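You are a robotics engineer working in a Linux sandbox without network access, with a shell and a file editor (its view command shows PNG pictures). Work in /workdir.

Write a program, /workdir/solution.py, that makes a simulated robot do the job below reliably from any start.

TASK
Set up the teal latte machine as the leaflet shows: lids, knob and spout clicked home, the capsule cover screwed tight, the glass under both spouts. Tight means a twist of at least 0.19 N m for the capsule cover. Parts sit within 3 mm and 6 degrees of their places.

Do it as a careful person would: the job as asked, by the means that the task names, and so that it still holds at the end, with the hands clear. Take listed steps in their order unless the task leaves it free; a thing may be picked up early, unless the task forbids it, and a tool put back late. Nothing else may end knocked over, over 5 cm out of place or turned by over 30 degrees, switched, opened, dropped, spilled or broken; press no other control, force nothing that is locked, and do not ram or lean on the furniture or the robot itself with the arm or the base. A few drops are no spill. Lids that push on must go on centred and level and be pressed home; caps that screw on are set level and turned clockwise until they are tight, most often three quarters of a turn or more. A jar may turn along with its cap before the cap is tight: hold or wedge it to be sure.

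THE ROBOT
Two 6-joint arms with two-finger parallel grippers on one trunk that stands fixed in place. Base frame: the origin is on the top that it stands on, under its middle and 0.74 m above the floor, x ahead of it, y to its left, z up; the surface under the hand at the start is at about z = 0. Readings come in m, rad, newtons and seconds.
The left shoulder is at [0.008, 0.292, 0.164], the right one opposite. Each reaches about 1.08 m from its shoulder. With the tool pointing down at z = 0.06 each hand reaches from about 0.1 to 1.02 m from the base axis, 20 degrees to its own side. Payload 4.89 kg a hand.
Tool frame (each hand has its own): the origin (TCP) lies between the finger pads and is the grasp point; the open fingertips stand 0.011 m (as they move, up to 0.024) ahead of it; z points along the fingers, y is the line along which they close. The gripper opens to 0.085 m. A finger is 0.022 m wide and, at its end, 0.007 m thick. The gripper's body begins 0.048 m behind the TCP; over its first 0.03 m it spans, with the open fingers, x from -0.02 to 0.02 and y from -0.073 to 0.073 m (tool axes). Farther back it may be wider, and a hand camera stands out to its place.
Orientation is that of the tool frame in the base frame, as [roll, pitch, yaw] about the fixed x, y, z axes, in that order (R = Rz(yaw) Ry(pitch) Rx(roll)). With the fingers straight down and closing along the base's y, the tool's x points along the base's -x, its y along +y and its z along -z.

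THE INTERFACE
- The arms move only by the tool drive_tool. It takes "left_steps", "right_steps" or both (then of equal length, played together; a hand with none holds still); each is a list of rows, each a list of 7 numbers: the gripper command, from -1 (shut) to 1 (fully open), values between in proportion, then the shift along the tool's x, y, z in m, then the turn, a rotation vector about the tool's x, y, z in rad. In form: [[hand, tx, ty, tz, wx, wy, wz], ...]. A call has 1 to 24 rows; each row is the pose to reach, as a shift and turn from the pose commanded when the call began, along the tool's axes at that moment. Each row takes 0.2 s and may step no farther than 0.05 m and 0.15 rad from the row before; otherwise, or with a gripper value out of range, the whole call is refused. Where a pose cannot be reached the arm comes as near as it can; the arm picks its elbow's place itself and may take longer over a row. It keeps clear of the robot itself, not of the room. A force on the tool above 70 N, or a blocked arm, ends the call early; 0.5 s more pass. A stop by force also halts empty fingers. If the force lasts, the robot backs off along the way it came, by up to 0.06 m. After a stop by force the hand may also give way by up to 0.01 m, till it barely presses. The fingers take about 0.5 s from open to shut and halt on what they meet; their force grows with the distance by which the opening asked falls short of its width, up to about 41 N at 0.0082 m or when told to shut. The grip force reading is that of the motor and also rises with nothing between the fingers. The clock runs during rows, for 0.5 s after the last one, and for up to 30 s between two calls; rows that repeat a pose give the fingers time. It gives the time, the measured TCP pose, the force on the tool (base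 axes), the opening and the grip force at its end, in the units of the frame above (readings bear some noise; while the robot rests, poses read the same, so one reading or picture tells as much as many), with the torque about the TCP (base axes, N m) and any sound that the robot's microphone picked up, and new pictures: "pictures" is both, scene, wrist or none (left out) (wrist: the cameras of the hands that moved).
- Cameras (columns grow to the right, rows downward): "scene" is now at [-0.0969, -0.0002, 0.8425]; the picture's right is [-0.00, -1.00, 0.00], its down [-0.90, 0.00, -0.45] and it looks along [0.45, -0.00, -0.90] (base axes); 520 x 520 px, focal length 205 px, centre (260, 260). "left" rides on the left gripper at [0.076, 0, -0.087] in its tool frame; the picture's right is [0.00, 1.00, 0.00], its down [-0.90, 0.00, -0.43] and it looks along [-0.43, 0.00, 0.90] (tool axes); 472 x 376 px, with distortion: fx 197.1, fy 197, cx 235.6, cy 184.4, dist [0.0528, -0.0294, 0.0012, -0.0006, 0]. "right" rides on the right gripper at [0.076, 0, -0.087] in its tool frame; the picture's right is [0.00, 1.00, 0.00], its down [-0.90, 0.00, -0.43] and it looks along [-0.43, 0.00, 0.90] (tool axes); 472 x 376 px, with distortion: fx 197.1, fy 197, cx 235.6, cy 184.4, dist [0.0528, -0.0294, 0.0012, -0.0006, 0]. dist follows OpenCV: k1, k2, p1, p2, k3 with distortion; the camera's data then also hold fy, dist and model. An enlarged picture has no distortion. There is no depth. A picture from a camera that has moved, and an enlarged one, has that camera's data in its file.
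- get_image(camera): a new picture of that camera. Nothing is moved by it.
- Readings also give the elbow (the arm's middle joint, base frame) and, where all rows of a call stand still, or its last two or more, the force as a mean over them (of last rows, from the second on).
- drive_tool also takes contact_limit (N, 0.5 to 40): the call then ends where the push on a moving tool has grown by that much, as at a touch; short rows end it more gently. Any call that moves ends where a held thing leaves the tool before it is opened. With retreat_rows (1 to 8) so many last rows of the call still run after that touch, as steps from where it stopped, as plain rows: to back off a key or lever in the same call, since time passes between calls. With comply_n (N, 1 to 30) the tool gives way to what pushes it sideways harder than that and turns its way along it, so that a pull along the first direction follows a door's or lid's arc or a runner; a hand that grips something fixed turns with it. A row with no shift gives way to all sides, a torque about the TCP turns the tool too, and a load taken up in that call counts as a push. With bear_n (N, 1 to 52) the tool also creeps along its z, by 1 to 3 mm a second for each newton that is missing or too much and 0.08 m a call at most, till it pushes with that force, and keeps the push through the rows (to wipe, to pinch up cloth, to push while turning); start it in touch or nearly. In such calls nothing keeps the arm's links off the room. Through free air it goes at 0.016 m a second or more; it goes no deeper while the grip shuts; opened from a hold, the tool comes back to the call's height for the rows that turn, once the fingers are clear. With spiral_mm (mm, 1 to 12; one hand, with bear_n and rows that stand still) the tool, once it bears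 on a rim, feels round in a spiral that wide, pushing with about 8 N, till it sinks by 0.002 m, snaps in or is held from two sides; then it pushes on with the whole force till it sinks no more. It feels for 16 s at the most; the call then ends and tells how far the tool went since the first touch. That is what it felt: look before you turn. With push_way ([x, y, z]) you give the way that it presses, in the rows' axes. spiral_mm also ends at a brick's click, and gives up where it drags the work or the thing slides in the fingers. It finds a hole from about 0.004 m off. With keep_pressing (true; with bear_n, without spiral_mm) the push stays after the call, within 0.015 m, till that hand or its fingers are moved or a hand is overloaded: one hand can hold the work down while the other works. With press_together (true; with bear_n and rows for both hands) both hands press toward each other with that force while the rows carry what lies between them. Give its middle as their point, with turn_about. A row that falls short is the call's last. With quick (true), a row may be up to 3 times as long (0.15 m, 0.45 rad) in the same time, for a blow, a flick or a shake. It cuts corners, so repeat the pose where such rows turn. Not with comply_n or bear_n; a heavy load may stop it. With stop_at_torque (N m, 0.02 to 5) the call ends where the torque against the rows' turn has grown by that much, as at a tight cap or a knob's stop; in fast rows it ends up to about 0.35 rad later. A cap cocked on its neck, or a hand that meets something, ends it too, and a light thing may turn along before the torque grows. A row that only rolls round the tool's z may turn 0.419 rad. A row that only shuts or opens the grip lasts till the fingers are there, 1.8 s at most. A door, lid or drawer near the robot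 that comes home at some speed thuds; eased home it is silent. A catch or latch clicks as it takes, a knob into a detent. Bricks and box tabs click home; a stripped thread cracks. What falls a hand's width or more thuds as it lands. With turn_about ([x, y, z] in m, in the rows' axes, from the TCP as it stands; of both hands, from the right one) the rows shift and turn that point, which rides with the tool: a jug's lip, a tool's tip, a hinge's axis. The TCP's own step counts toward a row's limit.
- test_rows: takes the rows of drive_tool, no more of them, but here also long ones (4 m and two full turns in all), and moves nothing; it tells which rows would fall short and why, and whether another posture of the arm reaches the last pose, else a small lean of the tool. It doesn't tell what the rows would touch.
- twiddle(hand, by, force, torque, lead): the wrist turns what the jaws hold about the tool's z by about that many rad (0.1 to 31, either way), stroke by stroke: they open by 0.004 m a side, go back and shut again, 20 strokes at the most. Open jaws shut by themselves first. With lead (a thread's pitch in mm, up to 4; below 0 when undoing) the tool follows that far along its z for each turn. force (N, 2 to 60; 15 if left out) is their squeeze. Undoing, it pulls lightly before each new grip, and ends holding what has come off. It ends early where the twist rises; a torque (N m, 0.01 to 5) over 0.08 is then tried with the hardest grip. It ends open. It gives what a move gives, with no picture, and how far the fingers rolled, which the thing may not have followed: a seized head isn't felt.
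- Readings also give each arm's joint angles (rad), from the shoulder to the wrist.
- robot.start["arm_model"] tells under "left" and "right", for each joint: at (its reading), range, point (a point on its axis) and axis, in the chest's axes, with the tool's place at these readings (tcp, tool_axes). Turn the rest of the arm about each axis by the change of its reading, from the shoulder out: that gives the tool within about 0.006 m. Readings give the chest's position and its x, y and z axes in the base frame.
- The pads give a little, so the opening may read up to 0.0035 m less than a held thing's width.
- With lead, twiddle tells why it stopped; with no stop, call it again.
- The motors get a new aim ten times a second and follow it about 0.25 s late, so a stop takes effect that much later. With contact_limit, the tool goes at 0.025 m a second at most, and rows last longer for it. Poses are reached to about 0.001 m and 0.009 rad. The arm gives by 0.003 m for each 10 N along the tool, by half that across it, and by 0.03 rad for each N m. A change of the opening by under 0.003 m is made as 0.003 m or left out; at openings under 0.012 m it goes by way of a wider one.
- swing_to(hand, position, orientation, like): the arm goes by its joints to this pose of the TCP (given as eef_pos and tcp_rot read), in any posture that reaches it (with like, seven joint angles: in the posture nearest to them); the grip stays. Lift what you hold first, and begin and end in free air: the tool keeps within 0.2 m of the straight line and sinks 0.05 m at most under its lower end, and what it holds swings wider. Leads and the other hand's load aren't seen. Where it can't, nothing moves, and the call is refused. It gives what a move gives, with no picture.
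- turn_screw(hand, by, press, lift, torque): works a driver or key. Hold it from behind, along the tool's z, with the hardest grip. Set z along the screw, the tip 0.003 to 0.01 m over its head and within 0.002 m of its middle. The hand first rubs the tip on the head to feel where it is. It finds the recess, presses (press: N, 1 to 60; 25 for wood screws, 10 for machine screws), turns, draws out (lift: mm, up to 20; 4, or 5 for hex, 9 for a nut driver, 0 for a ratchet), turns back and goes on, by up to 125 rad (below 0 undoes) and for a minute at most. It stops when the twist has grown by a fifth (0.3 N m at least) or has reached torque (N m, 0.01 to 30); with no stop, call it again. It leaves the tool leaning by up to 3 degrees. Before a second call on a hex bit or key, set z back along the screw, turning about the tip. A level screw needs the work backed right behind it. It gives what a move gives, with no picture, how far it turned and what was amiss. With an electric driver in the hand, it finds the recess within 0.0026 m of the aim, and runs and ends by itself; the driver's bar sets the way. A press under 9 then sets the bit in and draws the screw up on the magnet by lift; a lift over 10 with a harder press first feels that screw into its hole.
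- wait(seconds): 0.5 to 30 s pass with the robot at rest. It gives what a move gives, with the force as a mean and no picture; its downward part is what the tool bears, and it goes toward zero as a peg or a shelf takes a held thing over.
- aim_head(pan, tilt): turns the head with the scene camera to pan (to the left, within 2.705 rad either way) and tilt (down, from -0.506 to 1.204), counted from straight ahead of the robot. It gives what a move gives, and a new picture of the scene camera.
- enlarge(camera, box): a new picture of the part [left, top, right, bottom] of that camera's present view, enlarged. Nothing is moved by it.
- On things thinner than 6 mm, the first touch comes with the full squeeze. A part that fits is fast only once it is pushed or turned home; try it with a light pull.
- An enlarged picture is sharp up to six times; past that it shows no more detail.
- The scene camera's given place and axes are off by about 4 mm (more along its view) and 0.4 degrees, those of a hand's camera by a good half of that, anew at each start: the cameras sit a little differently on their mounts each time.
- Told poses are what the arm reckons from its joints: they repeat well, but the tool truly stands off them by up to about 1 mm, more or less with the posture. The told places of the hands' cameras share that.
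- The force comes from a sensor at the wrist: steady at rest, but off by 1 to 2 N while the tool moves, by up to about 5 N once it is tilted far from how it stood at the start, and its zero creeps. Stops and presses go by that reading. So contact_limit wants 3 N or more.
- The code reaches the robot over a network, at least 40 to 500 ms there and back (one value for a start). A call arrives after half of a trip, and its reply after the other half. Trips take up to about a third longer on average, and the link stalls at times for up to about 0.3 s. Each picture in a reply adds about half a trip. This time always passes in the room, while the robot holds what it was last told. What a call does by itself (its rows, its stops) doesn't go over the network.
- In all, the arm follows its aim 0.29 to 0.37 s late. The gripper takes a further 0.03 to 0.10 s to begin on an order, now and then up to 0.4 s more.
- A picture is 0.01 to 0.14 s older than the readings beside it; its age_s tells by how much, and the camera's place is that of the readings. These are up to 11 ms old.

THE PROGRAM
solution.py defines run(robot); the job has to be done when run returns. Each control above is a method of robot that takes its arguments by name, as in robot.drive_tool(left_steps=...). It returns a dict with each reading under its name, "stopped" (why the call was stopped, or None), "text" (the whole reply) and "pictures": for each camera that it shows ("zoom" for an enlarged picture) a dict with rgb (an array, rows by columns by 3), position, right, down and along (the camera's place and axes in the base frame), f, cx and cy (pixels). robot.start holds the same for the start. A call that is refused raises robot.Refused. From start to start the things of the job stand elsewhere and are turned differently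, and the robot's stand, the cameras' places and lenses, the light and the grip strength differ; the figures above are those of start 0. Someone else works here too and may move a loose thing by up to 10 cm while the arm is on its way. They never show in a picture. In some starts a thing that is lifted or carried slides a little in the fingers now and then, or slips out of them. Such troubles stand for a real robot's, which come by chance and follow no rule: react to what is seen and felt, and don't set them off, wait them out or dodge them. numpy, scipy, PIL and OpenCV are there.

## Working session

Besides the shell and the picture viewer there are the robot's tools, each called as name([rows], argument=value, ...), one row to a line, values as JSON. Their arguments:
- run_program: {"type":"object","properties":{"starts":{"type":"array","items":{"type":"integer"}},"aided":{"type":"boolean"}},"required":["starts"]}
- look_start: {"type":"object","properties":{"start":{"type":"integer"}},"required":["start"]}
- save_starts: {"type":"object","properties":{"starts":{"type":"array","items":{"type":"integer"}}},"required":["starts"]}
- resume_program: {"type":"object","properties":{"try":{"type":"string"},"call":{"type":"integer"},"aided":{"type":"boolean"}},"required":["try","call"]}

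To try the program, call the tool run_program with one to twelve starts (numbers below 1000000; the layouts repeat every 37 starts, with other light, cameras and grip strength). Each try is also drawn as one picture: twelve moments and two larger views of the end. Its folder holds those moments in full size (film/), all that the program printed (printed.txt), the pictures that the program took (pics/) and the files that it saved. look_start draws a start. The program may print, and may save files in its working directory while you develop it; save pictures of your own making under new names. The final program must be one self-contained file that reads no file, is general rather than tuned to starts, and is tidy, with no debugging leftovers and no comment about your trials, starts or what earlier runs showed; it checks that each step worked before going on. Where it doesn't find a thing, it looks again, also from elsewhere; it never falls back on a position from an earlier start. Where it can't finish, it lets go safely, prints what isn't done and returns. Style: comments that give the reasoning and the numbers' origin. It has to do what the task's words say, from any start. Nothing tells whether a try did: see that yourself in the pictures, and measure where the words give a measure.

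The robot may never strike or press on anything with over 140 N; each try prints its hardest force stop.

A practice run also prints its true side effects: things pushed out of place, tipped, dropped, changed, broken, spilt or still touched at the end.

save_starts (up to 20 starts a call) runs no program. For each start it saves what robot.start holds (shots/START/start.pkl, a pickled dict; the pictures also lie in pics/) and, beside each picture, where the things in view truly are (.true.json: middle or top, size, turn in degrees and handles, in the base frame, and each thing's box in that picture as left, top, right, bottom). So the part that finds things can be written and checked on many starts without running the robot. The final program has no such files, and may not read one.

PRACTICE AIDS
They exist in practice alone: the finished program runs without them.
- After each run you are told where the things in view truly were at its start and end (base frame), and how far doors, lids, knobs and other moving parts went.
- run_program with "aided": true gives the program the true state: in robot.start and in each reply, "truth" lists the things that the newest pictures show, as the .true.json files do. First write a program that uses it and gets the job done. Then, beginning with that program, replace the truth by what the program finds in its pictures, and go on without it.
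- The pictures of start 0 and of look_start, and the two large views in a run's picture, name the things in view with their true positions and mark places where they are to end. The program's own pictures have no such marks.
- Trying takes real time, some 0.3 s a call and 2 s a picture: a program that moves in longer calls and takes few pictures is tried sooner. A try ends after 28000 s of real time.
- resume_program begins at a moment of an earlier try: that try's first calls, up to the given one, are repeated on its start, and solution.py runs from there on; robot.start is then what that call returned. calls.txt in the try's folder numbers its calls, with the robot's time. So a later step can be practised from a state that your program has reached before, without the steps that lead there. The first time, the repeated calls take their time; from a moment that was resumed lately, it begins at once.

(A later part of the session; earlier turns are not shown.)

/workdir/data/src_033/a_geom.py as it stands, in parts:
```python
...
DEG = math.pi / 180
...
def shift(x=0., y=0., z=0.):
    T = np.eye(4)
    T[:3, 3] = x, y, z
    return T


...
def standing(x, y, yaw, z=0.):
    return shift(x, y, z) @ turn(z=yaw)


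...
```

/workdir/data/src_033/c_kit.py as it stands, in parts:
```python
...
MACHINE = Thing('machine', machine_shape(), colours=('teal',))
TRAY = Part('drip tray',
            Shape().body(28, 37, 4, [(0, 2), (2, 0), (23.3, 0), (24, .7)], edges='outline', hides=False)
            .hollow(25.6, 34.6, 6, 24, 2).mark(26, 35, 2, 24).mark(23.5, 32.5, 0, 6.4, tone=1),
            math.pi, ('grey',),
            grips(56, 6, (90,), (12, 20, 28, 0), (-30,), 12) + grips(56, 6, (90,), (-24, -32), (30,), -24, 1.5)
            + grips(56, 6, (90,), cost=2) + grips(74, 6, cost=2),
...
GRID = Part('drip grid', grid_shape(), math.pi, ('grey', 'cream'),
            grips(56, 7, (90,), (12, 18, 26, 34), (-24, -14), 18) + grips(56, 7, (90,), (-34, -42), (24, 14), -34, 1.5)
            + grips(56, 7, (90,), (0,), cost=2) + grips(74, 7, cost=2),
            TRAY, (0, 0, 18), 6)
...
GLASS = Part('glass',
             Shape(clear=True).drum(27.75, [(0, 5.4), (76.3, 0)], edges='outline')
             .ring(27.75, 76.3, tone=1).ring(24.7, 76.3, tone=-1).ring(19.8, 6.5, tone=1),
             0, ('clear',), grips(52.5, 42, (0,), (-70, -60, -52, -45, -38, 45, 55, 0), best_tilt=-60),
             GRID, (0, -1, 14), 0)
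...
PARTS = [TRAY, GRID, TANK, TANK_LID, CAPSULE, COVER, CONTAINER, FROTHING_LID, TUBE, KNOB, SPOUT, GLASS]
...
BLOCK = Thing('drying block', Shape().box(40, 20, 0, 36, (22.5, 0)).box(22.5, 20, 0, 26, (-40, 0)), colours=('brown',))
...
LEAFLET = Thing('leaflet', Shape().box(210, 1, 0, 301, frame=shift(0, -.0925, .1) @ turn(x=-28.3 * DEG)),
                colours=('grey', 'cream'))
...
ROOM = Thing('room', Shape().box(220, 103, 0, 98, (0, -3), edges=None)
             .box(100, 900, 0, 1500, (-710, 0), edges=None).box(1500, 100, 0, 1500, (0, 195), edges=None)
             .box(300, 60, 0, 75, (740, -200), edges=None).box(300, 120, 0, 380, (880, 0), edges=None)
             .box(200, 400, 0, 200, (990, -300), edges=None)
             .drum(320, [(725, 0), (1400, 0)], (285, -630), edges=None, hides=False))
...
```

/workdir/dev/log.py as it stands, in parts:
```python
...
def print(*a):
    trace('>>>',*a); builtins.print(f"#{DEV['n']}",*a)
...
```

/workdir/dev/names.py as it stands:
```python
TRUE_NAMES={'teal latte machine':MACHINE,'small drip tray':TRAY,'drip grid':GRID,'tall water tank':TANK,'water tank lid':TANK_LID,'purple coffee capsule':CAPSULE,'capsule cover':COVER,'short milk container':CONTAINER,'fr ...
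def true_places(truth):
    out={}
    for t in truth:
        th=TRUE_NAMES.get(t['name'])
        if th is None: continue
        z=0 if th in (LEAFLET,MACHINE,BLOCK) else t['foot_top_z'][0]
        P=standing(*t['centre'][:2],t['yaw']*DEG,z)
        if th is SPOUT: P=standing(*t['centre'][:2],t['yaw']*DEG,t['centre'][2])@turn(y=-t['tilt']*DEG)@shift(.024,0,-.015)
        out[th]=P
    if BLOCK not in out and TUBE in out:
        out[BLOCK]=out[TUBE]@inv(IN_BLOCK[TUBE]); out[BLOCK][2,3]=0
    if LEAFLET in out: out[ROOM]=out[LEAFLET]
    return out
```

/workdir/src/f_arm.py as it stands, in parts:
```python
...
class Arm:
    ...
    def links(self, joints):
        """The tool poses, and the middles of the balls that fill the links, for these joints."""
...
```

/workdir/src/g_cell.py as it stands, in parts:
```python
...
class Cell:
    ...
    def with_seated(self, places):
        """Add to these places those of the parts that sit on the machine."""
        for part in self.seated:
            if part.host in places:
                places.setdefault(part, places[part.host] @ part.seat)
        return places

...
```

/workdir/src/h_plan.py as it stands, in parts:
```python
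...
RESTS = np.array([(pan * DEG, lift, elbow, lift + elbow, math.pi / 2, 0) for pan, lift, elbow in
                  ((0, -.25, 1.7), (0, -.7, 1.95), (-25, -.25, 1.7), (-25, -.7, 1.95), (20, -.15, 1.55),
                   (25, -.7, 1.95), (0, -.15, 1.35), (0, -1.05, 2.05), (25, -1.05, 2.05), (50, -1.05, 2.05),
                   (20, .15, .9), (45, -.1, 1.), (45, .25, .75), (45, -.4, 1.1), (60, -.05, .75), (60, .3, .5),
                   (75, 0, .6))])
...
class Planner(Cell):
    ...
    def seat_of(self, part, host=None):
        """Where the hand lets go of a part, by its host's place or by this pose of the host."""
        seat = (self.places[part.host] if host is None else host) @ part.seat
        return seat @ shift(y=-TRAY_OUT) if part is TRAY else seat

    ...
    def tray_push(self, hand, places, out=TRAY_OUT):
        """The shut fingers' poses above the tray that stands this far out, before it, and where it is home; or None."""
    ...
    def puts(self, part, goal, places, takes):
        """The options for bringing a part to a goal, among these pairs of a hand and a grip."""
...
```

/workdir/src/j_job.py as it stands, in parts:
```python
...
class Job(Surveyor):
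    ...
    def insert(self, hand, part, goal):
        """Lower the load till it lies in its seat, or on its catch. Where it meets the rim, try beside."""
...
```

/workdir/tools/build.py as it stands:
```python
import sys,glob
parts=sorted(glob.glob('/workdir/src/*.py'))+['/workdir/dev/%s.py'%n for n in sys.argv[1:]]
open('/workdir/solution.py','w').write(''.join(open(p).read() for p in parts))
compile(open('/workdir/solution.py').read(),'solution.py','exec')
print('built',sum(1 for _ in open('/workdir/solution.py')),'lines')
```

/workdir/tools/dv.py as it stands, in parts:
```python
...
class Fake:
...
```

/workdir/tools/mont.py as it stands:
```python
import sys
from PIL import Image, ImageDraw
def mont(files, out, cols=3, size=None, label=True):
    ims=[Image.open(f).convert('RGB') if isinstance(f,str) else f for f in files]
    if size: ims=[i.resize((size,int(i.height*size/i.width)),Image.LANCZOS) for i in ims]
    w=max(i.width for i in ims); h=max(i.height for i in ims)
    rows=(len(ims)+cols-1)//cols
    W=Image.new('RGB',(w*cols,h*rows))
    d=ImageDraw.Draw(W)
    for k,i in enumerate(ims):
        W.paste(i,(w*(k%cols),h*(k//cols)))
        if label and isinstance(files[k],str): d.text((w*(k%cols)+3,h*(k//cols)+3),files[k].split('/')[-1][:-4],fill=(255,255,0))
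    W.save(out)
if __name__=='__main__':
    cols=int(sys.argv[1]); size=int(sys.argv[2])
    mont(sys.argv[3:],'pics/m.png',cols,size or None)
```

```bash
cd /workdir && nproc && cat > dev/w6.py <<'EOF'
import sys; sys.path.insert(0,'tools')
from dv import *
x=float(sys.argv[1])
for y,yaw in [(0,-90),(-.02,-86),(.02,-94),(.02,-86),(-.06,-94),(.06,-90)]:
    j=Job(Fake(0)); M=standing(x,y,yaw*DEG); Lf=standing(.524,y,-90*DEG)
    j.places.update({MACHINE:M,LEAFLET:Lf,ROOM:Lf,BLOCK:shift(.25,-.26)})
    for h in j.hands: h.joints=RESTS[1].copy(); h.pose=h.links(h.joints)[0][0]; h.width=.085
    first=[int(bool(j.tray_push(h,j.places))) for h in j.hands]
    def n(part):
        return sorted({(g.tilt,round(v[0])) for (h,g),v in j.puts(part,j.seat_of(part),j.places,list(itertools.product(j.hands,part.grips))).items()})
    a=n(TRAY)
    j.seated=[TRAY]; j.with_seated(j.places); b=n(GRID)
    j.seated=PARTS[:-1]; j.with_seated(j.places); c=n(GLASS)
    print(x,y,yaw,first,'tray',a,'grid',b,'glass',c,flush=True)
EOF
for x in .279 .272 .265 .25; do timeout 500 python3 dev/w6.py $x > /tmp/w6_$x.txt & done; wait; cat /tmp/w6_.279.txt /tmp/w6_.272.txt /tmp/w6_.265.txt /tmp/w6_.25.txt
```

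```text
2
0.279 0 -90 [1, 1] tray [] grid [] glass [(38, 8), (45, 4), (45, 5), (52, 4), (55, 5)]
0.279 -0.02 -86 [1, 1] tray [] grid [(34, 7)] glass [(45, 5), (45, 6), (52, 4), (55, 3), (60, 7)]
0.279 0.02 -94 [1, 1] tray [] grid [(34, 7)] glass [(38, 5), (45, 3), (45, 5), (52, 4), (55, 4), (55, 5), (60, 5)]
0.279 0.02 -86 [1, 1] tray [] grid [] glass [(38, 8), (45, 4), (45, 5), (52, 4), (55, 4), (60, 7)]
0.279 -0.06 -94 [1, 1] tray [(24, 3), (24, 4)] grid [(26, 3), (34, 7)] glass [(45, 5), (55, 5)]
0.279 0.06 -90 [1, 1] tray [(12, 4), (20, 3), (20, 4), (24, 4), (28, 4)] grid [(26, 3), (34, 3), (34, 4), (34, 7)] glass [(38, 5), (45, 3), (45, 4), (45, 5), (52, 3), (55, 3), (60, 2), (60, 4)]
0.272 0 -90 [1, 1] tray [] grid [] glass [(38, 8), (45, 4), (45, 5), (52, 5), (55, 6)]
0.272 -0.02 -86 [0, 0] tray [] grid [(34, 7)] glass [(45, 5), (45, 6), (52, 5), (55, 5), (60, 8)]
0.272 0.02 -94 [0, 0] tray [] grid [] glass [(38, 5), (45, 3), (45, 4), (45, 5), (52, 4), (52, 5), (55, 5), (55, 7)]
0.272 0.02 -86 [1, 1] tray [] grid [] glass [(38, 8), (45, 4), (45, 5), (52, 5), (55, 6)]
0.272 -0.06 -94 [1, 1] tray [(24, 4)] grid [(26, 5), (34, 7)] glass [(45, 5), (55, 6)]
0.272 0.06 -90 [1, 1] tray [(12, 4), (20, 4), (24, 4), (28, 4)] grid [(26, 3), (34, 4), (34, 7)] glass [(38, 5), (45, 3), (45, 4), (45, 5), (52, 3), (52, 4), (55, 3), (55, 4), (60, 2), (60, 8), (70, 6)]
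0.265 0 -90 [0, 0] tray [] grid [] glass [(38, 8), (45, 5)]
0.265 -0.02 -86 [0, 0] tray [] grid [] glass [(45, 5), (45, 6)]
0.265 0.02 -94 [0, 0] tray [] grid [] glass [(38, 5), (45, 4), (45, 5), (45, 6), (52, 8)]
0.265 0.02 -86 [0, 0] tray [] grid [] glass [(38, 8), (45, 5)]
0.265 -0.06 -94 [1, 1] tray [(24, 6)] grid [] glass [(45, 5), (55, 6)]
0.265 0.06 -90 [1, 1] tray [(12, 4), (20, 4), (24, 4)] grid [(26, 3), (34, 4), (34, 7)] glass [(38, 5), (45, 4), (45, 5), (52, 3), (52, 6), (55, 3), (55, 8), (60, 2), (70, 4)]
0.25 0 -90 [0, 0] tray [] grid [] glass [(38, 8)]
0.25 -0.02 -86 [0, 0] tray [] grid [] glass [(45, 6)]
0.25 0.02 -94 [0, 0] tray [] grid [] glass [(38, 6)]
0.25 0.02 -86 [0, 0] tray [] grid [] glass [(38, 8)]
0.25 -0.06 -94 [1, 1] tray [(24, 6)] grid [] glass [(45, 5), (45, 6)]
0.25 0.06 -90 [1, 1] tray [(12, 4), (20, 6), (24, 4)] grid [(26, 3), (26, 4), (26, 5), (34, 5)] glass [(38, 5), (45, 5), (52, 3), (55, 3), (60, 3), (70, 3)]
```

```bash
cd /workdir && python3 tools/build.py names log jolt
```

```text
built 2820 lines
```

run_program(starts=[314,351,341], aided=true)

```text
start 314: the program ran to its end; ended at 1822 s after 735 calls; force stops 0; side effects: none; picture: runs/035_start314/film.png
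truly, at the start (base frame, m): teal latte machine middle [0.284, -0.018, 0.092], turned -86.0 degrees; small drip tray middle [0.28, 0.198, 0.012], turned 114.0 degrees; drip grid middle [0.1, -0.026, 0.007], turned -87.0 degrees; tall water tank middle [0.329, 0.321, 0.07], turned 75.0 degrees; short milk container middle [0.378, -0.289, 0.048], turned -112.0 degrees; suction tube middle [0.229, -0.299, 0.069], turned -124.0 degrees; latte glass middle [0.114, 0.112, 0.038], turned -101.0 degrees; water tank lid middle [0.13, 0.208, 0.013], turned 161.0 degrees; capsule cover middle [0.071, -0.128, 0.023], turned 100.0 degrees; frothing lid middle [0.306, -0.406, 0.015], turned -5.0 degrees; froth knob middle [0.225, -0.377, 0.011], turned -134.0 degrees; milk spout middle [0.269, -0.239, 0.038], turned -124.0 degrees; leaflet middle [0.524, -0.07, 0.233], turned -90.0 degrees
truly, at the end (base frame, m): teal latte machine middle [0.284, -0.018, 0.092], turned -86.0 degrees; small drip tray middle [0.239, -0.024, 0.02], turned 94.0 degrees; drip grid middle [0.239, -0.024, 0.033], turned -86.0 degrees; tall water tank middle [0.298, 0.075, 0.082], turned 94.0 degrees; short milk container middle [0.246, -0.116, 0.06], turned -86.0 degrees; suction tube middle [0.251, -0.13, 0.083], turned -26.0 degrees; latte glass middle [0.238, -0.024, 0.078], turned 9.0 degrees; water tank lid middle [0.298, 0.075, 0.159], turned -86.0 degrees; capsule cover middle [0.309, -0.019, 0.198], turned -97.0 degrees; frothing lid middle [0.246, -0.116, 0.116], turned -86.0 degrees; froth knob middle [0.251, -0.13, 0.142], turned -66.0 degrees; milk spout middle [0.229, -0.067, 0.134], turned -86.0 degrees; leaflet middle [0.524, -0.07, 0.233], turned -90.0 degrees; drying block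 middle [0.254, -0.261, 0.018], turned -124.0 degrees; letter d middle [0.343, -0.546, 0.038], turned -90.0 degrees
#78 Trouble: the drip tray has slipped out of the fingers.
#190 Trouble: the fingers did not get down to the drip grid.
#204 Trouble: the fingers did not get down to the drip grid.
#607 JOLT AB out 14 d [-2.  3.] after froth knob
#666 JOLT A out 8 d [0. 0.] after milk spout
#734 The latte machine is set up.
off: []
calls 735 time 1821 cpu 445

start 351: the program ran to its end; ended at 1881 s after 805 calls; force stops 0; side effects: none; picture: runs/035_start351/film.png
truly, at the start (base frame, m): teal latte machine middle [0.284, -0.018, 0.092], turned -86.0 degrees; small drip tray middle [0.28, 0.198, 0.012], turned 114.0 degrees; drip grid middle [0.1, -0.026, 0.007], turned -87.0 degrees; tall water tank middle [0.329, 0.321, 0.07], turned 75.0 degrees; short milk container middle [0.378, -0.289, 0.048], turned -112.0 degrees; suction tube middle [0.229, -0.299, 0.069], turned -124.0 degrees; latte glass middle [0.114, 0.112, 0.038], turned -101.0 degrees; water tank lid middle [0.13, 0.208, 0.013], turned 161.0 degrees; capsule cover middle [0.071, -0.128, 0.023], turned 100.0 degrees; frothing lid middle [0.306, -0.406, 0.015], turned -5.0 degrees; froth knob middle [0.225, -0.377, 0.011], turned -134.0 degrees; milk spout middle [0.269, -0.239, 0.038], turned -124.0 degrees; leaflet middle [0.524, -0.07, 0.233], turned -90.0 degrees; drying block middle [0.254, -0.261, 0.018], turned -124.0 degrees; letter d middle [0.343, -0.546, 0.038], turned -90.0 degrees
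truly, at the end (base frame, m): teal latte machine middle [0.284, -0.018, 0.092], turned -86.0 degrees; small drip tray middle [0.239, -0.023, 0.02], turned 94.0 degrees; drip grid middle [0.239, -0.024, 0.033], turned -86.0 degrees; tall water tank middle [0.298, 0.074, 0.082], turned 94.0 degrees; short milk container middle [0.246, -0.115, 0.06], turned -86.0 degrees; suction tube middle [0.251, -0.129, 0.083], turned -15.0 degrees; latte glass middle [0.237, -0.023, 0.078], turned 14.0 degrees; water tank lid middle [0.298, 0.074, 0.159], turned -86.0 degrees; capsule cover middle [0.309, -0.019, 0.198], turned -80.0 degrees; frothing lid middle [0.246, -0.115, 0.116], turned -86.0 degrees; froth knob middle [0.251, -0.129, 0.142], turned -70.0 degrees; milk spout middle [0.23, -0.066, 0.134], turned -87.0 degrees; leaflet middle [0.524, -0.07, 0.233], turned -90.0 degrees; drying block middle [0.254, -0.261, 0.018], turned -124.0 degrees; letter d middle [0.343, -0.546, 0.038], turned -90.0 degrees
#155 Trouble: the fingers did not get down to the drip grid.
#169 Trouble: the fingers did not get down to the drip grid.
#343 TRUTH MOVED purple coffee capsule [0.124, -0.289, 0.013] -> [0.168, -0.34, 0.013] tilt 0
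#344 Trouble: the capsule does not show where it was.
#613 JOLT AB out 3 d [3. 2.] after froth knob
#626 Trouble: the drip grid has come out of the tray.
#725 JOLT B out 0 d [-4.  3.] after milk spout
#738 Trouble: the drip grid has come out of the tray.
#804 The latte machine is set up.
off: []
calls 805 time 1880 cpu 429

start 341: the program ran to its end; ended at 1369 s after 662 calls; force stops 0; side effects: none; picture: runs/035_start341/film.png
truly, at the start (base frame, m): teal latte machine middle [0.306, -0.015, 0.092], turned -88.0 degrees; small drip tray middle [0.204, 0.197, 0.012], turned -115.0 degrees; drip grid middle [0.402, 0.263, 0.007], turned -13.0 degrees; tall water tank middle [0.308, 0.213, 0.07], turned -75.0 degrees; purple coffee capsule middle [0.171, 0.033, 0.013], turned 124.0 degrees; short milk container middle [0.064, -0.163, 0.048], turned -138.0 degrees; suction tube middle [0.213, -0.319, 0.069], turned -84.0 degrees; latte glass middle [0.164, 0.296, 0.038], turned 147.0 degrees; water tank lid middle [0.388, 0.396, 0.013], turned -138.0 degrees; capsule cover middle [0.065, 0.089, 0.023], turned -151.0 degrees; frothing lid middle [0.32, -0.34, 0.015], turned -113.0 degrees; froth knob middle [0.429, -0.283, 0.011], turned 117.0 degrees; milk spout middle [0.206, -0.247, 0.038], turned -84.0 degrees; leaflet middle [0.519, -0.027, 0.233], turned -89.0 degrees
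truly, at the end (base frame, m): teal latte machine middle [0.306, -0.015, 0.092], turned -88.0 degrees; small drip tray middle [0.261, -0.02, 0.02], turned 92.0 degrees; drip grid middle [0.261, -0.02, 0.033], turned 92.0 degrees; tall water tank middle [0.323, 0.076, 0.082], turned -88.0 degrees; purple coffee capsule middle [0.331, -0.018, 0.188], turned 111.0 degrees; short milk container middle [0.264, -0.111, 0.06], turned 92.0 degrees; suction tube middle [0.268, -0.124, 0.083], turned -13.0 degrees; latte glass middle [0.26, -0.019, 0.078], turned -44.0 degrees; water tank lid middle [0.323, 0.076, 0.159], turned 92.0 degrees; capsule cover middle [0.331, -0.018, 0.198], turned -24.0 degrees; frothing lid middle [0.264, -0.111, 0.116], turned -88.0 degrees; froth knob middle [0.268, -0.125, 0.142], turned 58.0 degrees; milk spout middle [0.249, -0.061, 0.134], turned -88.0 degrees; leaflet middle [0.519, -0.027, 0.233], turned -89.0 degrees; letter d middle [0.343, -0.496, 0.038], turned -90.0 degrees; letter h middle [0.287, -0.496, 0.038], turned -90.0 degrees
#55 TRUTH MOVED small drip tray [0.204, 0.197, 0.012] -> [0.126, 0.199, 0.012] tilt 0
#57 Trouble: the drip tray does not show where it was.
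#262 JOLT B out 0 d [-6. -3.] after tank lid
#276 Trouble: the drip grid has come out of the tray.
#472 JOLT AB out 5 d [-5. -4.] after frothing lid
#486 Trouble: the drip grid has come out of the tray.
#661 The latte machine is set up.
off: []
calls 662 time 1368 cpu 287
```

```bash
cd /workdir && python3 tools/build.py && cp -r src data/src_035 && cat src/a_geom.py src/b_shape.py
```

```text
built 2611 lines
"""Set up the latte machine, part by part in the leaflet's order.

Each thing has a model of its edges, which is fitted to the pictures; the machine also serves to calibrate the cameras.
A planner picks the hand, the grip and a free way, and sets a part aside where it has to be taken otherwise. Load and
seat are measured from the same place, the part is lowered by touch and pressed or screwed home, and a last picture
confirms it. What has slipped or has been moved is searched for and taken anew.
"""
import copy
import functools
import itertools
import math
import re
from collections import Counter, namedtuple
from dataclasses import dataclass

import cv2
import numpy as np
from scipy.spatial.transform import Rotation

MM = 1e-3
DEG = math.pi / 180
UP = np.array([0., 0., 1.])
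# Turns a shift in mm and a rotation vector in degrees into m and rad.
MM_DEG = np.repeat([MM, DEG], 3)


# ------------------------------------------------------------------ poses
# A pose is a 4 x 4 matrix; lengths are in m, angles in rad.

def shift(x=0., y=0., z=0.):
    T = np.eye(4)
    T[:3, 3] = x, y, z
    return T


def turn(x=0., y=0., z=0.):
    """The pose that turns by this rotation vector."""
    T = np.eye(4)
    T[:3, :3] = cv2.Rodrigues(np.array([x, y, z], float))[0]
    return T


def nudge(v):
    """Shift v[:3] and rotation vector v[3:] as one pose."""
    return shift(*v[:3]) @ turn(*v[3:6])


def standing(x, y, yaw, z=0.):
    return shift(x, y, z) @ turn(z=yaw)


def inv(T):
    U = np.eye(4)
    U[:3, :3] = T[:3, :3].T
    U[:3, 3] = -T[:3, :3].T @ T[:3, 3]
    return U


def apply(T, points):
    return np.asarray(points, float) @ T[:3, :3].T + T[:3, 3]


def raised(T, height):
    return shift(z=height) @ T


def between(A, B, share):
    """The pose this far along the straight way from A to B."""
    step = inv(A) @ B
    return A @ shift(*step[:3, 3] * share) @ turn(*rotvec(step) * share)


def rotvec(T):
    return Rotation.from_matrix(T[:3, :3]).as_rotvec()


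def yaw_of(T):
    return math.atan2(T[1, 0], T[0, 0])


def lean_of(T):
    """Angle between a pose's z and the vertical."""
    return math.acos(min(1., max(-1., T[2, 2])))


def wrap(angle, period=2 * math.pi):
    return (angle + period / 2) % period - period / 2


def norm(v):
    return float(np.linalg.norm(v))


def unit(v):
    return v / np.maximum(np.linalg.norm(v, axis=-1, keepdims=True), 1e-12)


# ----------------------------------------------------------------- shapes

def rounded(a, b, r, facets):
    """Corners, anticlockwise, of a rectangle of half sizes a, b with corner radius r."""
    r = max(r, 1e-4)
    steps = np.linspace(0, 1, facets + 1) if facets else np.array([.5])
    out = []
    for quarter, (sx, sy) in enumerate(((1, 1), (-1, 1), (-1, -1), (1, -1))):
        t = (quarter + steps) * math.pi / 2
        out.append(np.c_[sx * (a - r) + r * np.cos(t), sy * (b - r) + r * np.sin(t)])
    return np.vstack(out)


class Shape:
    """The edges of a thing as a camera sees them, the convex solids that hide edges, and the
    rounded blocks that the arms keep clear of.

    Sizes are given in mm. Each edge sample has a point, a tangent and the normals of
    the two faces that meet there. A crease shows if either face is turned to the
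    camera; any other edge only where it is the outline. 'tone' tells, where it is
    known, whether the left of the tangent (seen from above) is the lighter side. Last come
    the sample's weight and the length of the straight stretch that it lies on.
    """
    SPACING = 2.5

    def __init__(self, clear=False):
        self.clear = clear
        self.samples = np.zeros((0, 16))
        self.solids, self.blocks = [], []

    def _edges(self, starts, ends, normals_a, normals_b, crease, at, tone=0):
        rows = []
        for p, q, a, b, sharp in zip(starts, ends, normals_a, normals_b, crease):
            length = norm(q - p)
            if length < .2:
                continue
            count = max(1, round(length / self.SPACING))
            turned = at[:3, :3] @ np.c_[(q - p) / length, a, b]
            for k in range(count):
                point = apply(at, (p + (q - p) * (k + .5) / count) * MM)
                rows.append([*point, *turned.T.ravel(), sharp, tone, min(1., length / self.SPACING), length * MM])
        if rows:
            self.samples = np.vstack([self.samples, rows])

    def body(self, a, b, r, levels, at=(0, 0), frame=None, edges='creases', hides=True):
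        """A convex body: a rounded rectangle, drawn in by an inset at each level (z, inset).

        edges is 'creases', 'outline' (for a body whose corners are rounded off) or None.
        """
        at = (np.eye(4) if frame is None else frame) @ shift(at[0] * MM, at[1] * MM)
        low, high = levels[0][0], levels[-1][0]
        self.blocks.append((at @ shift(z=(low + high) / 2 * MM), np.array([a, b, (high - low) / 2, r]) * MM))
        facets = 10 if r == a == b else 3 if r else 0
        rings = [np.c_[rounded(a - d, b - d, r - d, facets), np.full(4 * facets + 4, z)]
                 for z, d in levels]
        if r == a == b:
            rings = [np.delete(ring, np.s_[facets::facets + 1], 0) for ring in rings]
        side = unit(np.roll(rings[0], -1, 0) - rings[0])
        up = np.tile(UP, (len(side), 1))
        faces = [-up] + [unit(np.cross(side, hi - lo)) for lo, hi in zip(rings, rings[1:])] + [up]
        planes = np.vstack([np.c_[n, -(n * ring).sum(1) * MM] for n, ring in zip(faces[1:-1], rings)]
                           + [[0, 0, -1, low * MM], [0, 0, 1, -high * MM]])
        if hides and not self.clear:
            middle, size = self.blocks[-1]
            self.solids.append((planes @ inv(at), middle[:3, 3], norm(size[:3])))
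        if not edges:
            return self
        limit = math.cos(50 * DEG) if edges == 'creases' else -1
        for ring, below, above in zip(rings, faces, faces[1:]):
            self._edges(ring, np.roll(ring, -1, 0), below, above, (below * above).sum(1) < limit, at)
        for lo, hi, face in zip(rings, rings[1:], faces[1:]):
            before = np.roll(face, 1, 0)
            self._edges(lo, hi, before, face, (before * face).sum(1) < limit, at)
        return self

    def box(self, a, b, z0, z1, at=(0, 0), **more):
        return self.body(a, b, 0, [(z0, 0), (z1, 0)], at, **more)

    def drum(self, r, levels, at=(0, 0), **more):
        return self.body(r, r, r, levels, at, **more)

    def hollow(self, a, b, floor, top, wall):
        """Give a body that hides nothing by itself a floor and four walls that do. a, b: half its inner sizes."""
        blocks = list(self.blocks)
        self.box(a, b, 0, floor, edges=None)
        for side in (-1, 1):
            self.box(wall / 2, b + wall / 2, floor, top, (side * (a + wall / 2), 0), edges=None)
            self.box(a, wall / 2, floor, top, (0, side * (b + wall / 2)), edges=None)
        self.blocks = blocks
        return self

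    def mark(self, a, b, r, z, at=(0, 0), tone=0, face=1):
        """A closed line on a face that looks up (or, with face -1, down).

        Its tone is +1 if it is lighter inside, -1 if darker.
        """
        ring = rounded(a, b, r, 10 if r == a == b else 3 if r else 0)[::face]
        return self.line(np.vstack([ring, ring[:1]]) + at, z, tone, face)

    def ring(self, r, z, at=(0, 0), tone=0, face=1):
        return self.mark(r, r, r, z, at, tone, face)

    def line(self, corners, z, tone=0, face=1):
        points = np.c_[corners, np.full(len(corners), z)].astype(float)
        normals = np.tile(face * UP, (len(points) - 1, 1))
        self._edges(points[:-1], points[1:], normals, normals, np.ones(len(normals)), np.eye(4), tone)
        return self

    def shown(self, eye):
        """Which samples show from this point of the shape's own frame."""
        s = self.samples
        sight = eye - s[:, :3]
        a, b = (s[:, 6:9] * sight).sum(1) > 0, (s[:, 9:12] * sight).sum(1) > 0
        mask = np.where(s[:, 12] > 0, a | b, a != b)
        mask[mask] = ~self.hides(s[mask, :3], eye, -.3 * MM)
        return mask

    def hides(self, points, eye, grow):
        """Which points lie behind the solids, when these are grown by so much."""
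        hidden = np.zeros(len(points), bool)
        rays = unit(points - eye)
        for planes, middle, radius in self.solids:
            offset = middle - eye
            near = ~hidden & (offset @ offset - (rays @ offset) ** 2 < (radius + 2 * MM) ** 2)
            if not near.any():
                continue
            start = points[near] @ planes[:, :3].T + (planes[:, 3] - grow)
            end = planes[:, :3] @ eye + planes[:, 3] - grow
            with np.errstate(divide='ignore', invalid='ignore'):
                t = start / (start - end)
            enter = np.where(start > 0, np.where(end < 0, t, 2.), 0.).max(1)
            leave = np.where((end > 0) & (start <= 0), t, 1.).min(1)
            hidden[near] = enter < leave
        return hidden

    def rod(self, r, start, end, **more):
        """A round rod between two points."""
        way = np.subtract(end, start, dtype=float)
        axis = unit(np.cross(UP, way)) * math.acos(way[2] / norm(way))
        frame = shift(*np.multiply(start, MM)) @ turn(*axis)
        return self.drum(r, [(0, 0), (norm(way), 0)], frame=frame, **more)

    def heights(self, pose):
        """The lowest and the highest z of the blocks, with the shape at this pose."""
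        ends = []
        for frame, size in self.blocks:
            up = pose[2] @ frame
            half = np.abs(up[:3]) @ (size[:3] - (size[3], size[3], 0)) + size[3] * norm(up[:2])
            ends += [up[3] - half, up[3] + half]
        return min(ends), max(ends)

    def hull(self):
        """At most 80 points, spread evenly over the edges."""
        points = self.samples[:, :3]
        chosen, gaps = [], np.full(len(points), np.inf)
        while len(chosen) < 80 and gaps.max() > 3 * MM:
            chosen.append(points[gaps.argmax()])
            gaps = np.minimum(gaps, np.linalg.norm(points - chosen[-1], axis=1))
        return np.array(chosen)
```

```bash
cd /workdir && cat src/d_view.py
```

```text
# ----------------------------------------------------- pictures and fitting

# What an edge counts that is out of sight: about as much as one that meets something by chance.
UNSEEN = .25
CHANCE = np.random.default_rng(0)


class View:
    """An enlarged picture, which has no distortion, with its camera.

    'told' is the camera's pose as the robot reckons it; 'mount' (shared by all views of
    that camera) holds the correction for how it really sits. What may hide an edge is listed in
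    'places' (the things, as far as they are known), in 'screens' (the hands, as shape and
    pose) and in 'balls' (the arms, as x, y, z and radius).
    """

    def __init__(self, picture, told, mount, places, screens, balls):
        self.rgb, self.size = picture['rgb'], np.array(picture['rgb'].shape[1::-1])
        self.f, self.centre = picture['f'], np.array([picture['cx'], picture['cy']]) - .5
        self.told, self.mount, self.places, self.screens, self.balls = told, mount, places, screens, balls
        self._slopes = {}

    @property
    def pose(self):
        return self.told @ nudge(self.mount)

    def shrunk(self, factor):
        cx, cy = (self.centre + .5) * factor
        rgb = cv2.resize(self.rgb, None, fx=factor, fy=factor, interpolation=cv2.INTER_AREA)
        return View(dict(rgb=rgb, f=self.f * factor, cx=cx, cy=cy),
                    self.told, self.mount, self.places, self.screens, self.balls)

    def pixels(self, in_camera):
        return in_camera[..., :2] / np.maximum(in_camera[..., 2:], 1e-3) * self.f + self.centre

    def project(self, points):
        return self.pixels(apply(inv(self.pose), points))

    def inside(self, pixels, border=3):
        return ((pixels > border) & (pixels < self.size - 1 - border)).all(-1)

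    def tints(self, blur, black):
        """Log brightness, log(red / green) and log(blue / green): alike in light and in shade.

        'black' is added first, to keep the grain of dark places down.
        """
        light = cv2.GaussianBlur(np.log(self.rgb.astype(np.float32) + black), (0, 0), blur)
        return np.dstack([light.mean(2), light[..., ::2] - light[..., 1:2]])

    def slopes(self, blur):
        """The tints' gradients at this blur, along x and then along y, each in units of its own grain."""
        if blur not in self._slopes:
            image = self.tints(blur, 25)
            gx, gy = cv2.Sobel(image, -1, 1, 0), cv2.Sobel(image, -1, 0, 1)
            grain = np.percentile(np.hypot(gx[::3, ::3], gy[::3, ::3]), 35, axis=(0, 1))
            grain = np.float32(math.sqrt(3) * np.maximum(grain, np.array([.012, .004, .004]) / blur))
            self._slopes[blur] = np.dstack([gx / grain, gy / grain])
        return self._slopes[blur]

    def crests(self):
        """For each of eight directions, how firm an edge across it lies within a pixel or two."""
        gx, gy = np.dsplit(self.slopes(1.2), 2)
        xx, xy, yy = (gx * gx).sum(2), (gx * gy).sum(2), (gy * gy).sum(2)
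        out = np.zeros((8, *xx.shape), np.float32)
        for k in range(8):
            c, s = math.cos(k * math.pi / 8), math.sin(k * math.pi / 8)
            strength = np.sqrt(np.maximum(3 * (c * c * xx + 2 * c * s * xy + s * s * yy) - 2 * (xx + yy), 0))
            crest = firmness(strength) * (strength > .92 * cv2.dilate(strength, None))
            out[k] = cv2.blur(cv2.dilate(crest, None), (3, 3))
        out[:, [0, -1]] = out[:, :, [0, -1]] = UNSEEN
        return out

    def roughly_met(self, in_camera, normals, weight):
        """The share of these edge samples that lie on a crest, for each row of their points in the camera's frame."""
        column, row = np.clip(np.rint(self.pixels(np.float32(in_camera))), 0, self.size - 1).astype(int).T
        direction = np.rint(np.arctan2(normals[:, 1], normals[:, 0]) * 8 / math.pi).astype(int) % 8
        return weight @ self.crests[direction[:, None], row, column] / weight.sum()

    def response(self, pixels, normals, tone, blur, averaged):
        """How strong an edge across these normals is at these pixels (rows by columns).

        Some edges are averaged over five places along them, which halves the grain.
        """
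        steps = [averaged * normals[..., ::-1] * (k, -k) for k in (-6, -3, 0, 3, 6)]
        g = sum(cv2.remap(self.slopes(blur), (pixels + step).astype(np.float32), None, cv2.INTER_LINEAR)
                for step in steps) * np.where(averaged, .4, .2)
        nx, ny = normals[..., :1], normals[..., 1:]
        across = g[..., :3] * nx + g[..., 3:] * ny
        along = g[..., 3:] * nx - g[..., :3] * ny
        strength = np.sqrt(np.maximum((across ** 2 - 2 * along ** 2).sum(-1), 0))
        return np.where(tone * across.sum(-1) < 0, 0, strength)

    def hidden(self, in_camera, own=None):
        """Which of these points of the camera's frame lie behind something other than their own shape."""
        pose = self.pose
        middles, rays = apply(inv(pose), self.balls[:, :3]), unit(in_camera)
        along = rays @ middles.T
        hidden = ((along > 0) & (along < np.linalg.norm(in_camera, axis=1)[:, None])
                  & ((middles ** 2).sum(1) - along ** 2 < self.balls[:, 3] ** 2)).any(1)
        for screen, place in self.screens + [(thing.shape, place) for thing, place in self.places.items()]:
            if screen.solids and screen.solids is not getattr(own, 'solids', None) and not hidden.all():
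                there = inv(place) @ pose
                hidden[~hidden] = screen.hides(apply(there, in_camera[~hidden]), there[:3, 3], 1.2 * MM)
        return hidden

    def facing(self, shape, seen):
        """The samples of a shape that face the camera; their points in its frame, normals in the picture, weights.

        'seen' is the shape's pose in the camera's frame.
        """
        s = shape.samples[shape.shown(inv(seen)[:3, 3])]
        points = apply(seen, s[:, :3])
        step = self.pixels(apply(seen, s[:, :3] + 1e-4 * s[:, 3:6])) - self.pixels(points)
        # An edge that runs towards the camera is foreshortened, and counts for less.
        share = np.minimum(np.linalg.norm(step, axis=1) * np.abs(points[:, 2]) / self.f / 1e-4, 1)
        # So do marks on a face that is seen at a grazing angle, since they crowd together.
        squarely = np.abs((unit(points) @ seen[:3, :3] * s[:, 6:9]).sum(1))
        share *= np.where((s[:, 6:9] == s[:, 9:12]).all(1), np.minimum(squarely / .3, 1), 1)
        keep = share > .25
        return s[keep], points[keep], unit(step[keep])[:, ::-1] * (1, -1), (share * s[:, 14])[keep]

    def edges(self, shape, seen):
        """Those of the facing samples that show in the picture; their pixels, normals, depths and weights."""
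        s, points, normals, weight = self.facing(shape, seen)
        pixels = self.pixels(points)
        keep = self.inside(pixels) & (points[:, 2] > .03)
        keep[keep] = ~self.hidden(points[keep], shape)
        return s[keep], pixels[keep], normals[keep], points[keep, 2], weight[keep]


def firmness(strength):
    """0 for grain, towards 1 for any true edge: strong edges must not outvote faint ones."""
    return strength ** 2 / (strength ** 2 + 9)


def match(view, shape, seen, reach):
    """Pair each edge sample with the likeliest edge of the picture within reach (m) of it."""
    s, pixels, normals, depth, weight = view.edges(shape, seen)
    if len(s) < 4:
        return None
    scale = view.f / np.median(depth)
    span = max(2.5, reach * scale)
    offsets = np.linspace(-span, span, 2 * min(30, int(2 * span)) + 1)
    probe = pixels[:, None] + normals[:, None] * offsets[:, None]
    # The edges of clear things are always faint. Others are averaged where they run straight for 24 pixels.
    averaged = shape.clear | (s[:, 15] * scale > 24)
    strength = view.response(probe, normals[:, None], s[:, 13:14], 1.2 if span < 12 else 2., averaged[:, None, None])
    left, middle, right = strength[:, :-2], strength[:, 1:-1], strength[:, 2:]
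    merit = ((middle >= left) & (middle > right)) * firmness(middle) * middle ** .25
    merit = merit * np.exp(-(offsets[1:-1] / span) ** 2 * 1.5)
    row, best = np.arange(len(s)), merit.argmax(1)
    a, b, c = left[row, best], middle[row, best], right[row, best]
    peak = np.clip((a - c) / np.minimum(2 * (a - 2 * b + c), -1e-6), -.5, .5)
    offset = offsets[best + 1] + peak * (offsets[1] - offsets[0])
    return dict(points=s[:, :3], normals=normals, found=pixels + normals * offset[:, None],
                metres=depth / view.f, full=weight, weight=weight * firmness(b) * (merit[row, best] > 0))


def fit(terms, spread, reaches, start=0.):
    """Move the parameters from their start till the shapes' edges lie on those of the pictures.

    terms: (view, shape, function from the parameters to the shape's pose in the camera's frame).
    spread: how large each parameter is expected to be. reaches: the shrinking search width, in mm.
    Gives the parameters and the share of the edges that were met.
    """
    x = np.zeros(len(spread)) + start
    for reach in reaches:
        pairs = [(view, seen, match(view, shape, seen(x), reach * MM)) for view, shape, seen in terms]
        pairs = [pair for pair in pairs if pair[2]]
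        if not pairs:
            return x, 0.

        def gaps(x):
            return np.concatenate([((view.pixels(apply(seen(x), m['points'])) - m['found'])
                                    * m['normals']).sum(1) * m['metres'] for view, seen, m in pairs])

        weight, full, metres = (np.concatenate([m[key] for _, _, m in pairs])
                                for key in ('weight', 'full', 'metres'))
        gap = gaps(x)
        slope = np.array([(gaps(x + step) - gap) / 1e-3 for step in np.diag(spread * 1e-3)]).T
        # Neighbouring samples err together, hence the generous 0.6 mm for each.
        noise = np.maximum(.6 * MM, metres)
        here, change = x / spread, np.zeros(len(x))
        for _ in range(6):
            width = np.maximum(reach * .3 * MM, .6 * metres)
            w = weight / (1 + ((gap + slope @ change) / width) ** 2) ** 2 / noise ** 2
            normal = slope.T @ (slope * w[:, None]) + np.eye(len(x))
            change = -np.linalg.solve(normal, slope.T @ (w * gap) + here)
        x = x + change * spread
    met = np.exp(-(gaps(x) / np.maximum(.7 * MM, 1.3 * metres)) ** 2)
    return x, float((weight * met).sum() / full.sum())


def refit(view, shape, pose, spread, reaches=(5, 3, 2, 1.2, .8, .8), about=None):
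    """A shape's pose by this view, and the share of its edges that it shows there.

    The spread counts in the shape's own frame, or in the frame 'about'.
    """
    about = pose if about is None else about
    seen, rest = inv(view.pose) @ about, inv(about) @ pose
    x, met = fit([(view, shape, lambda x: seen @ nudge(x) @ rest)], spread, reaches)
    return about @ nudge(x) @ rest, met


def visible(view, shape, pose):
    """The share of a shape's edges, of those that face the camera, that nothing hides or cuts off."""
    seen = inv(view.pose) @ pose
    return len(view.edges(shape, seen)[0]) / max(1, len(view.facing(shape, seen)[0]))


def hunt(view, shape, pose, spread, about):
    """The few shifts and turns, of thousands within this spread, that bring most of a shape's edges together."""
    s, _, normals, depth, weight = view.edges(shape, inv(view.pose) @ pose)
    if len(s) < 8:
        return []
    some = np.s_[::1 + len(s) // 100]
    points, seen = apply(inv(about) @ pose, s[some, :3]), inv(view.pose) @ about
    best = np.zeros((1, 6))
    # Each round scatters less widely round the best of the last, and looks at a finer picture (pixels to the mm).
    for scatter, fineness, kept in ((1, .7, 24), (.3, 1, 14), (.12, 1.6, 6)):
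        coarse = view.shrunk(min(1., fineness / MM * np.median(depth) / view.f))
        tries = np.vstack([best, *(best[:, None] + CHANCE.normal(0, scatter, (len(best), 4000 // len(best), 6)))])
        steps = tries * spread
        moved = points @ Rotation.from_rotvec(-steps[:, 3:]).as_matrix() + steps[:, None, :3]
        merits = coarse.roughly_met(apply(seen, moved), normals[some], weight[some]) - .003 * (tries ** 2).sum(1)
        chosen = []
        for _ in range(kept):
            chosen.append(merits.argmax())
            merits[((moved[:, ::5] - moved[chosen[-1], ::5]) ** 2).sum(2).mean(1) < (2 * MM) ** 2] = -1
        best = tries[chosen]
    return best * spread


def seek(view, shape, pose, spreads, about, doubt=.04):
    """A shape's pose by a sharp view, and the share of its edges met.

    It is expected within the first spread of this pose, but may lie anywhere within the second. A plain fit
    would then settle on a neighbouring edge, such as the grid's next slot or a shadow's rim. A far pose
    has to beat the near one by the share 'doubt'.
    """
    def shown(there):
        return view.edges(shape, inv(view.pose) @ there)[4].sum() + 1

    def worth(found, met):
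        """Nothing is gained by hiding edges, and of two fits that are alike the nearer is the likelier."""
        stray = np.linalg.norm(apply(found, shape.hull) - apply(pose, shape.hull), axis=1).mean()
        return UNSEEN + (met - UNSEEN) * min(1., shown(found) / shown(pose)) - 5 * stray

    near, far = spreads
    plain = refit(view, shape, pose, near, (2.5, 1.5, 1, .8, .8), about)
    rivals = [refit(view, shape, there @ inv(about) @ pose, np.maximum(near, far / 3), (1.5, 1, .8, .8), there)
              for there in (about @ nudge(x) for x in hunt(view, shape, pose, far, about))]
    return max([plain] + rivals, key=lambda result: worth(*result) + doubt * (result is plain))
```

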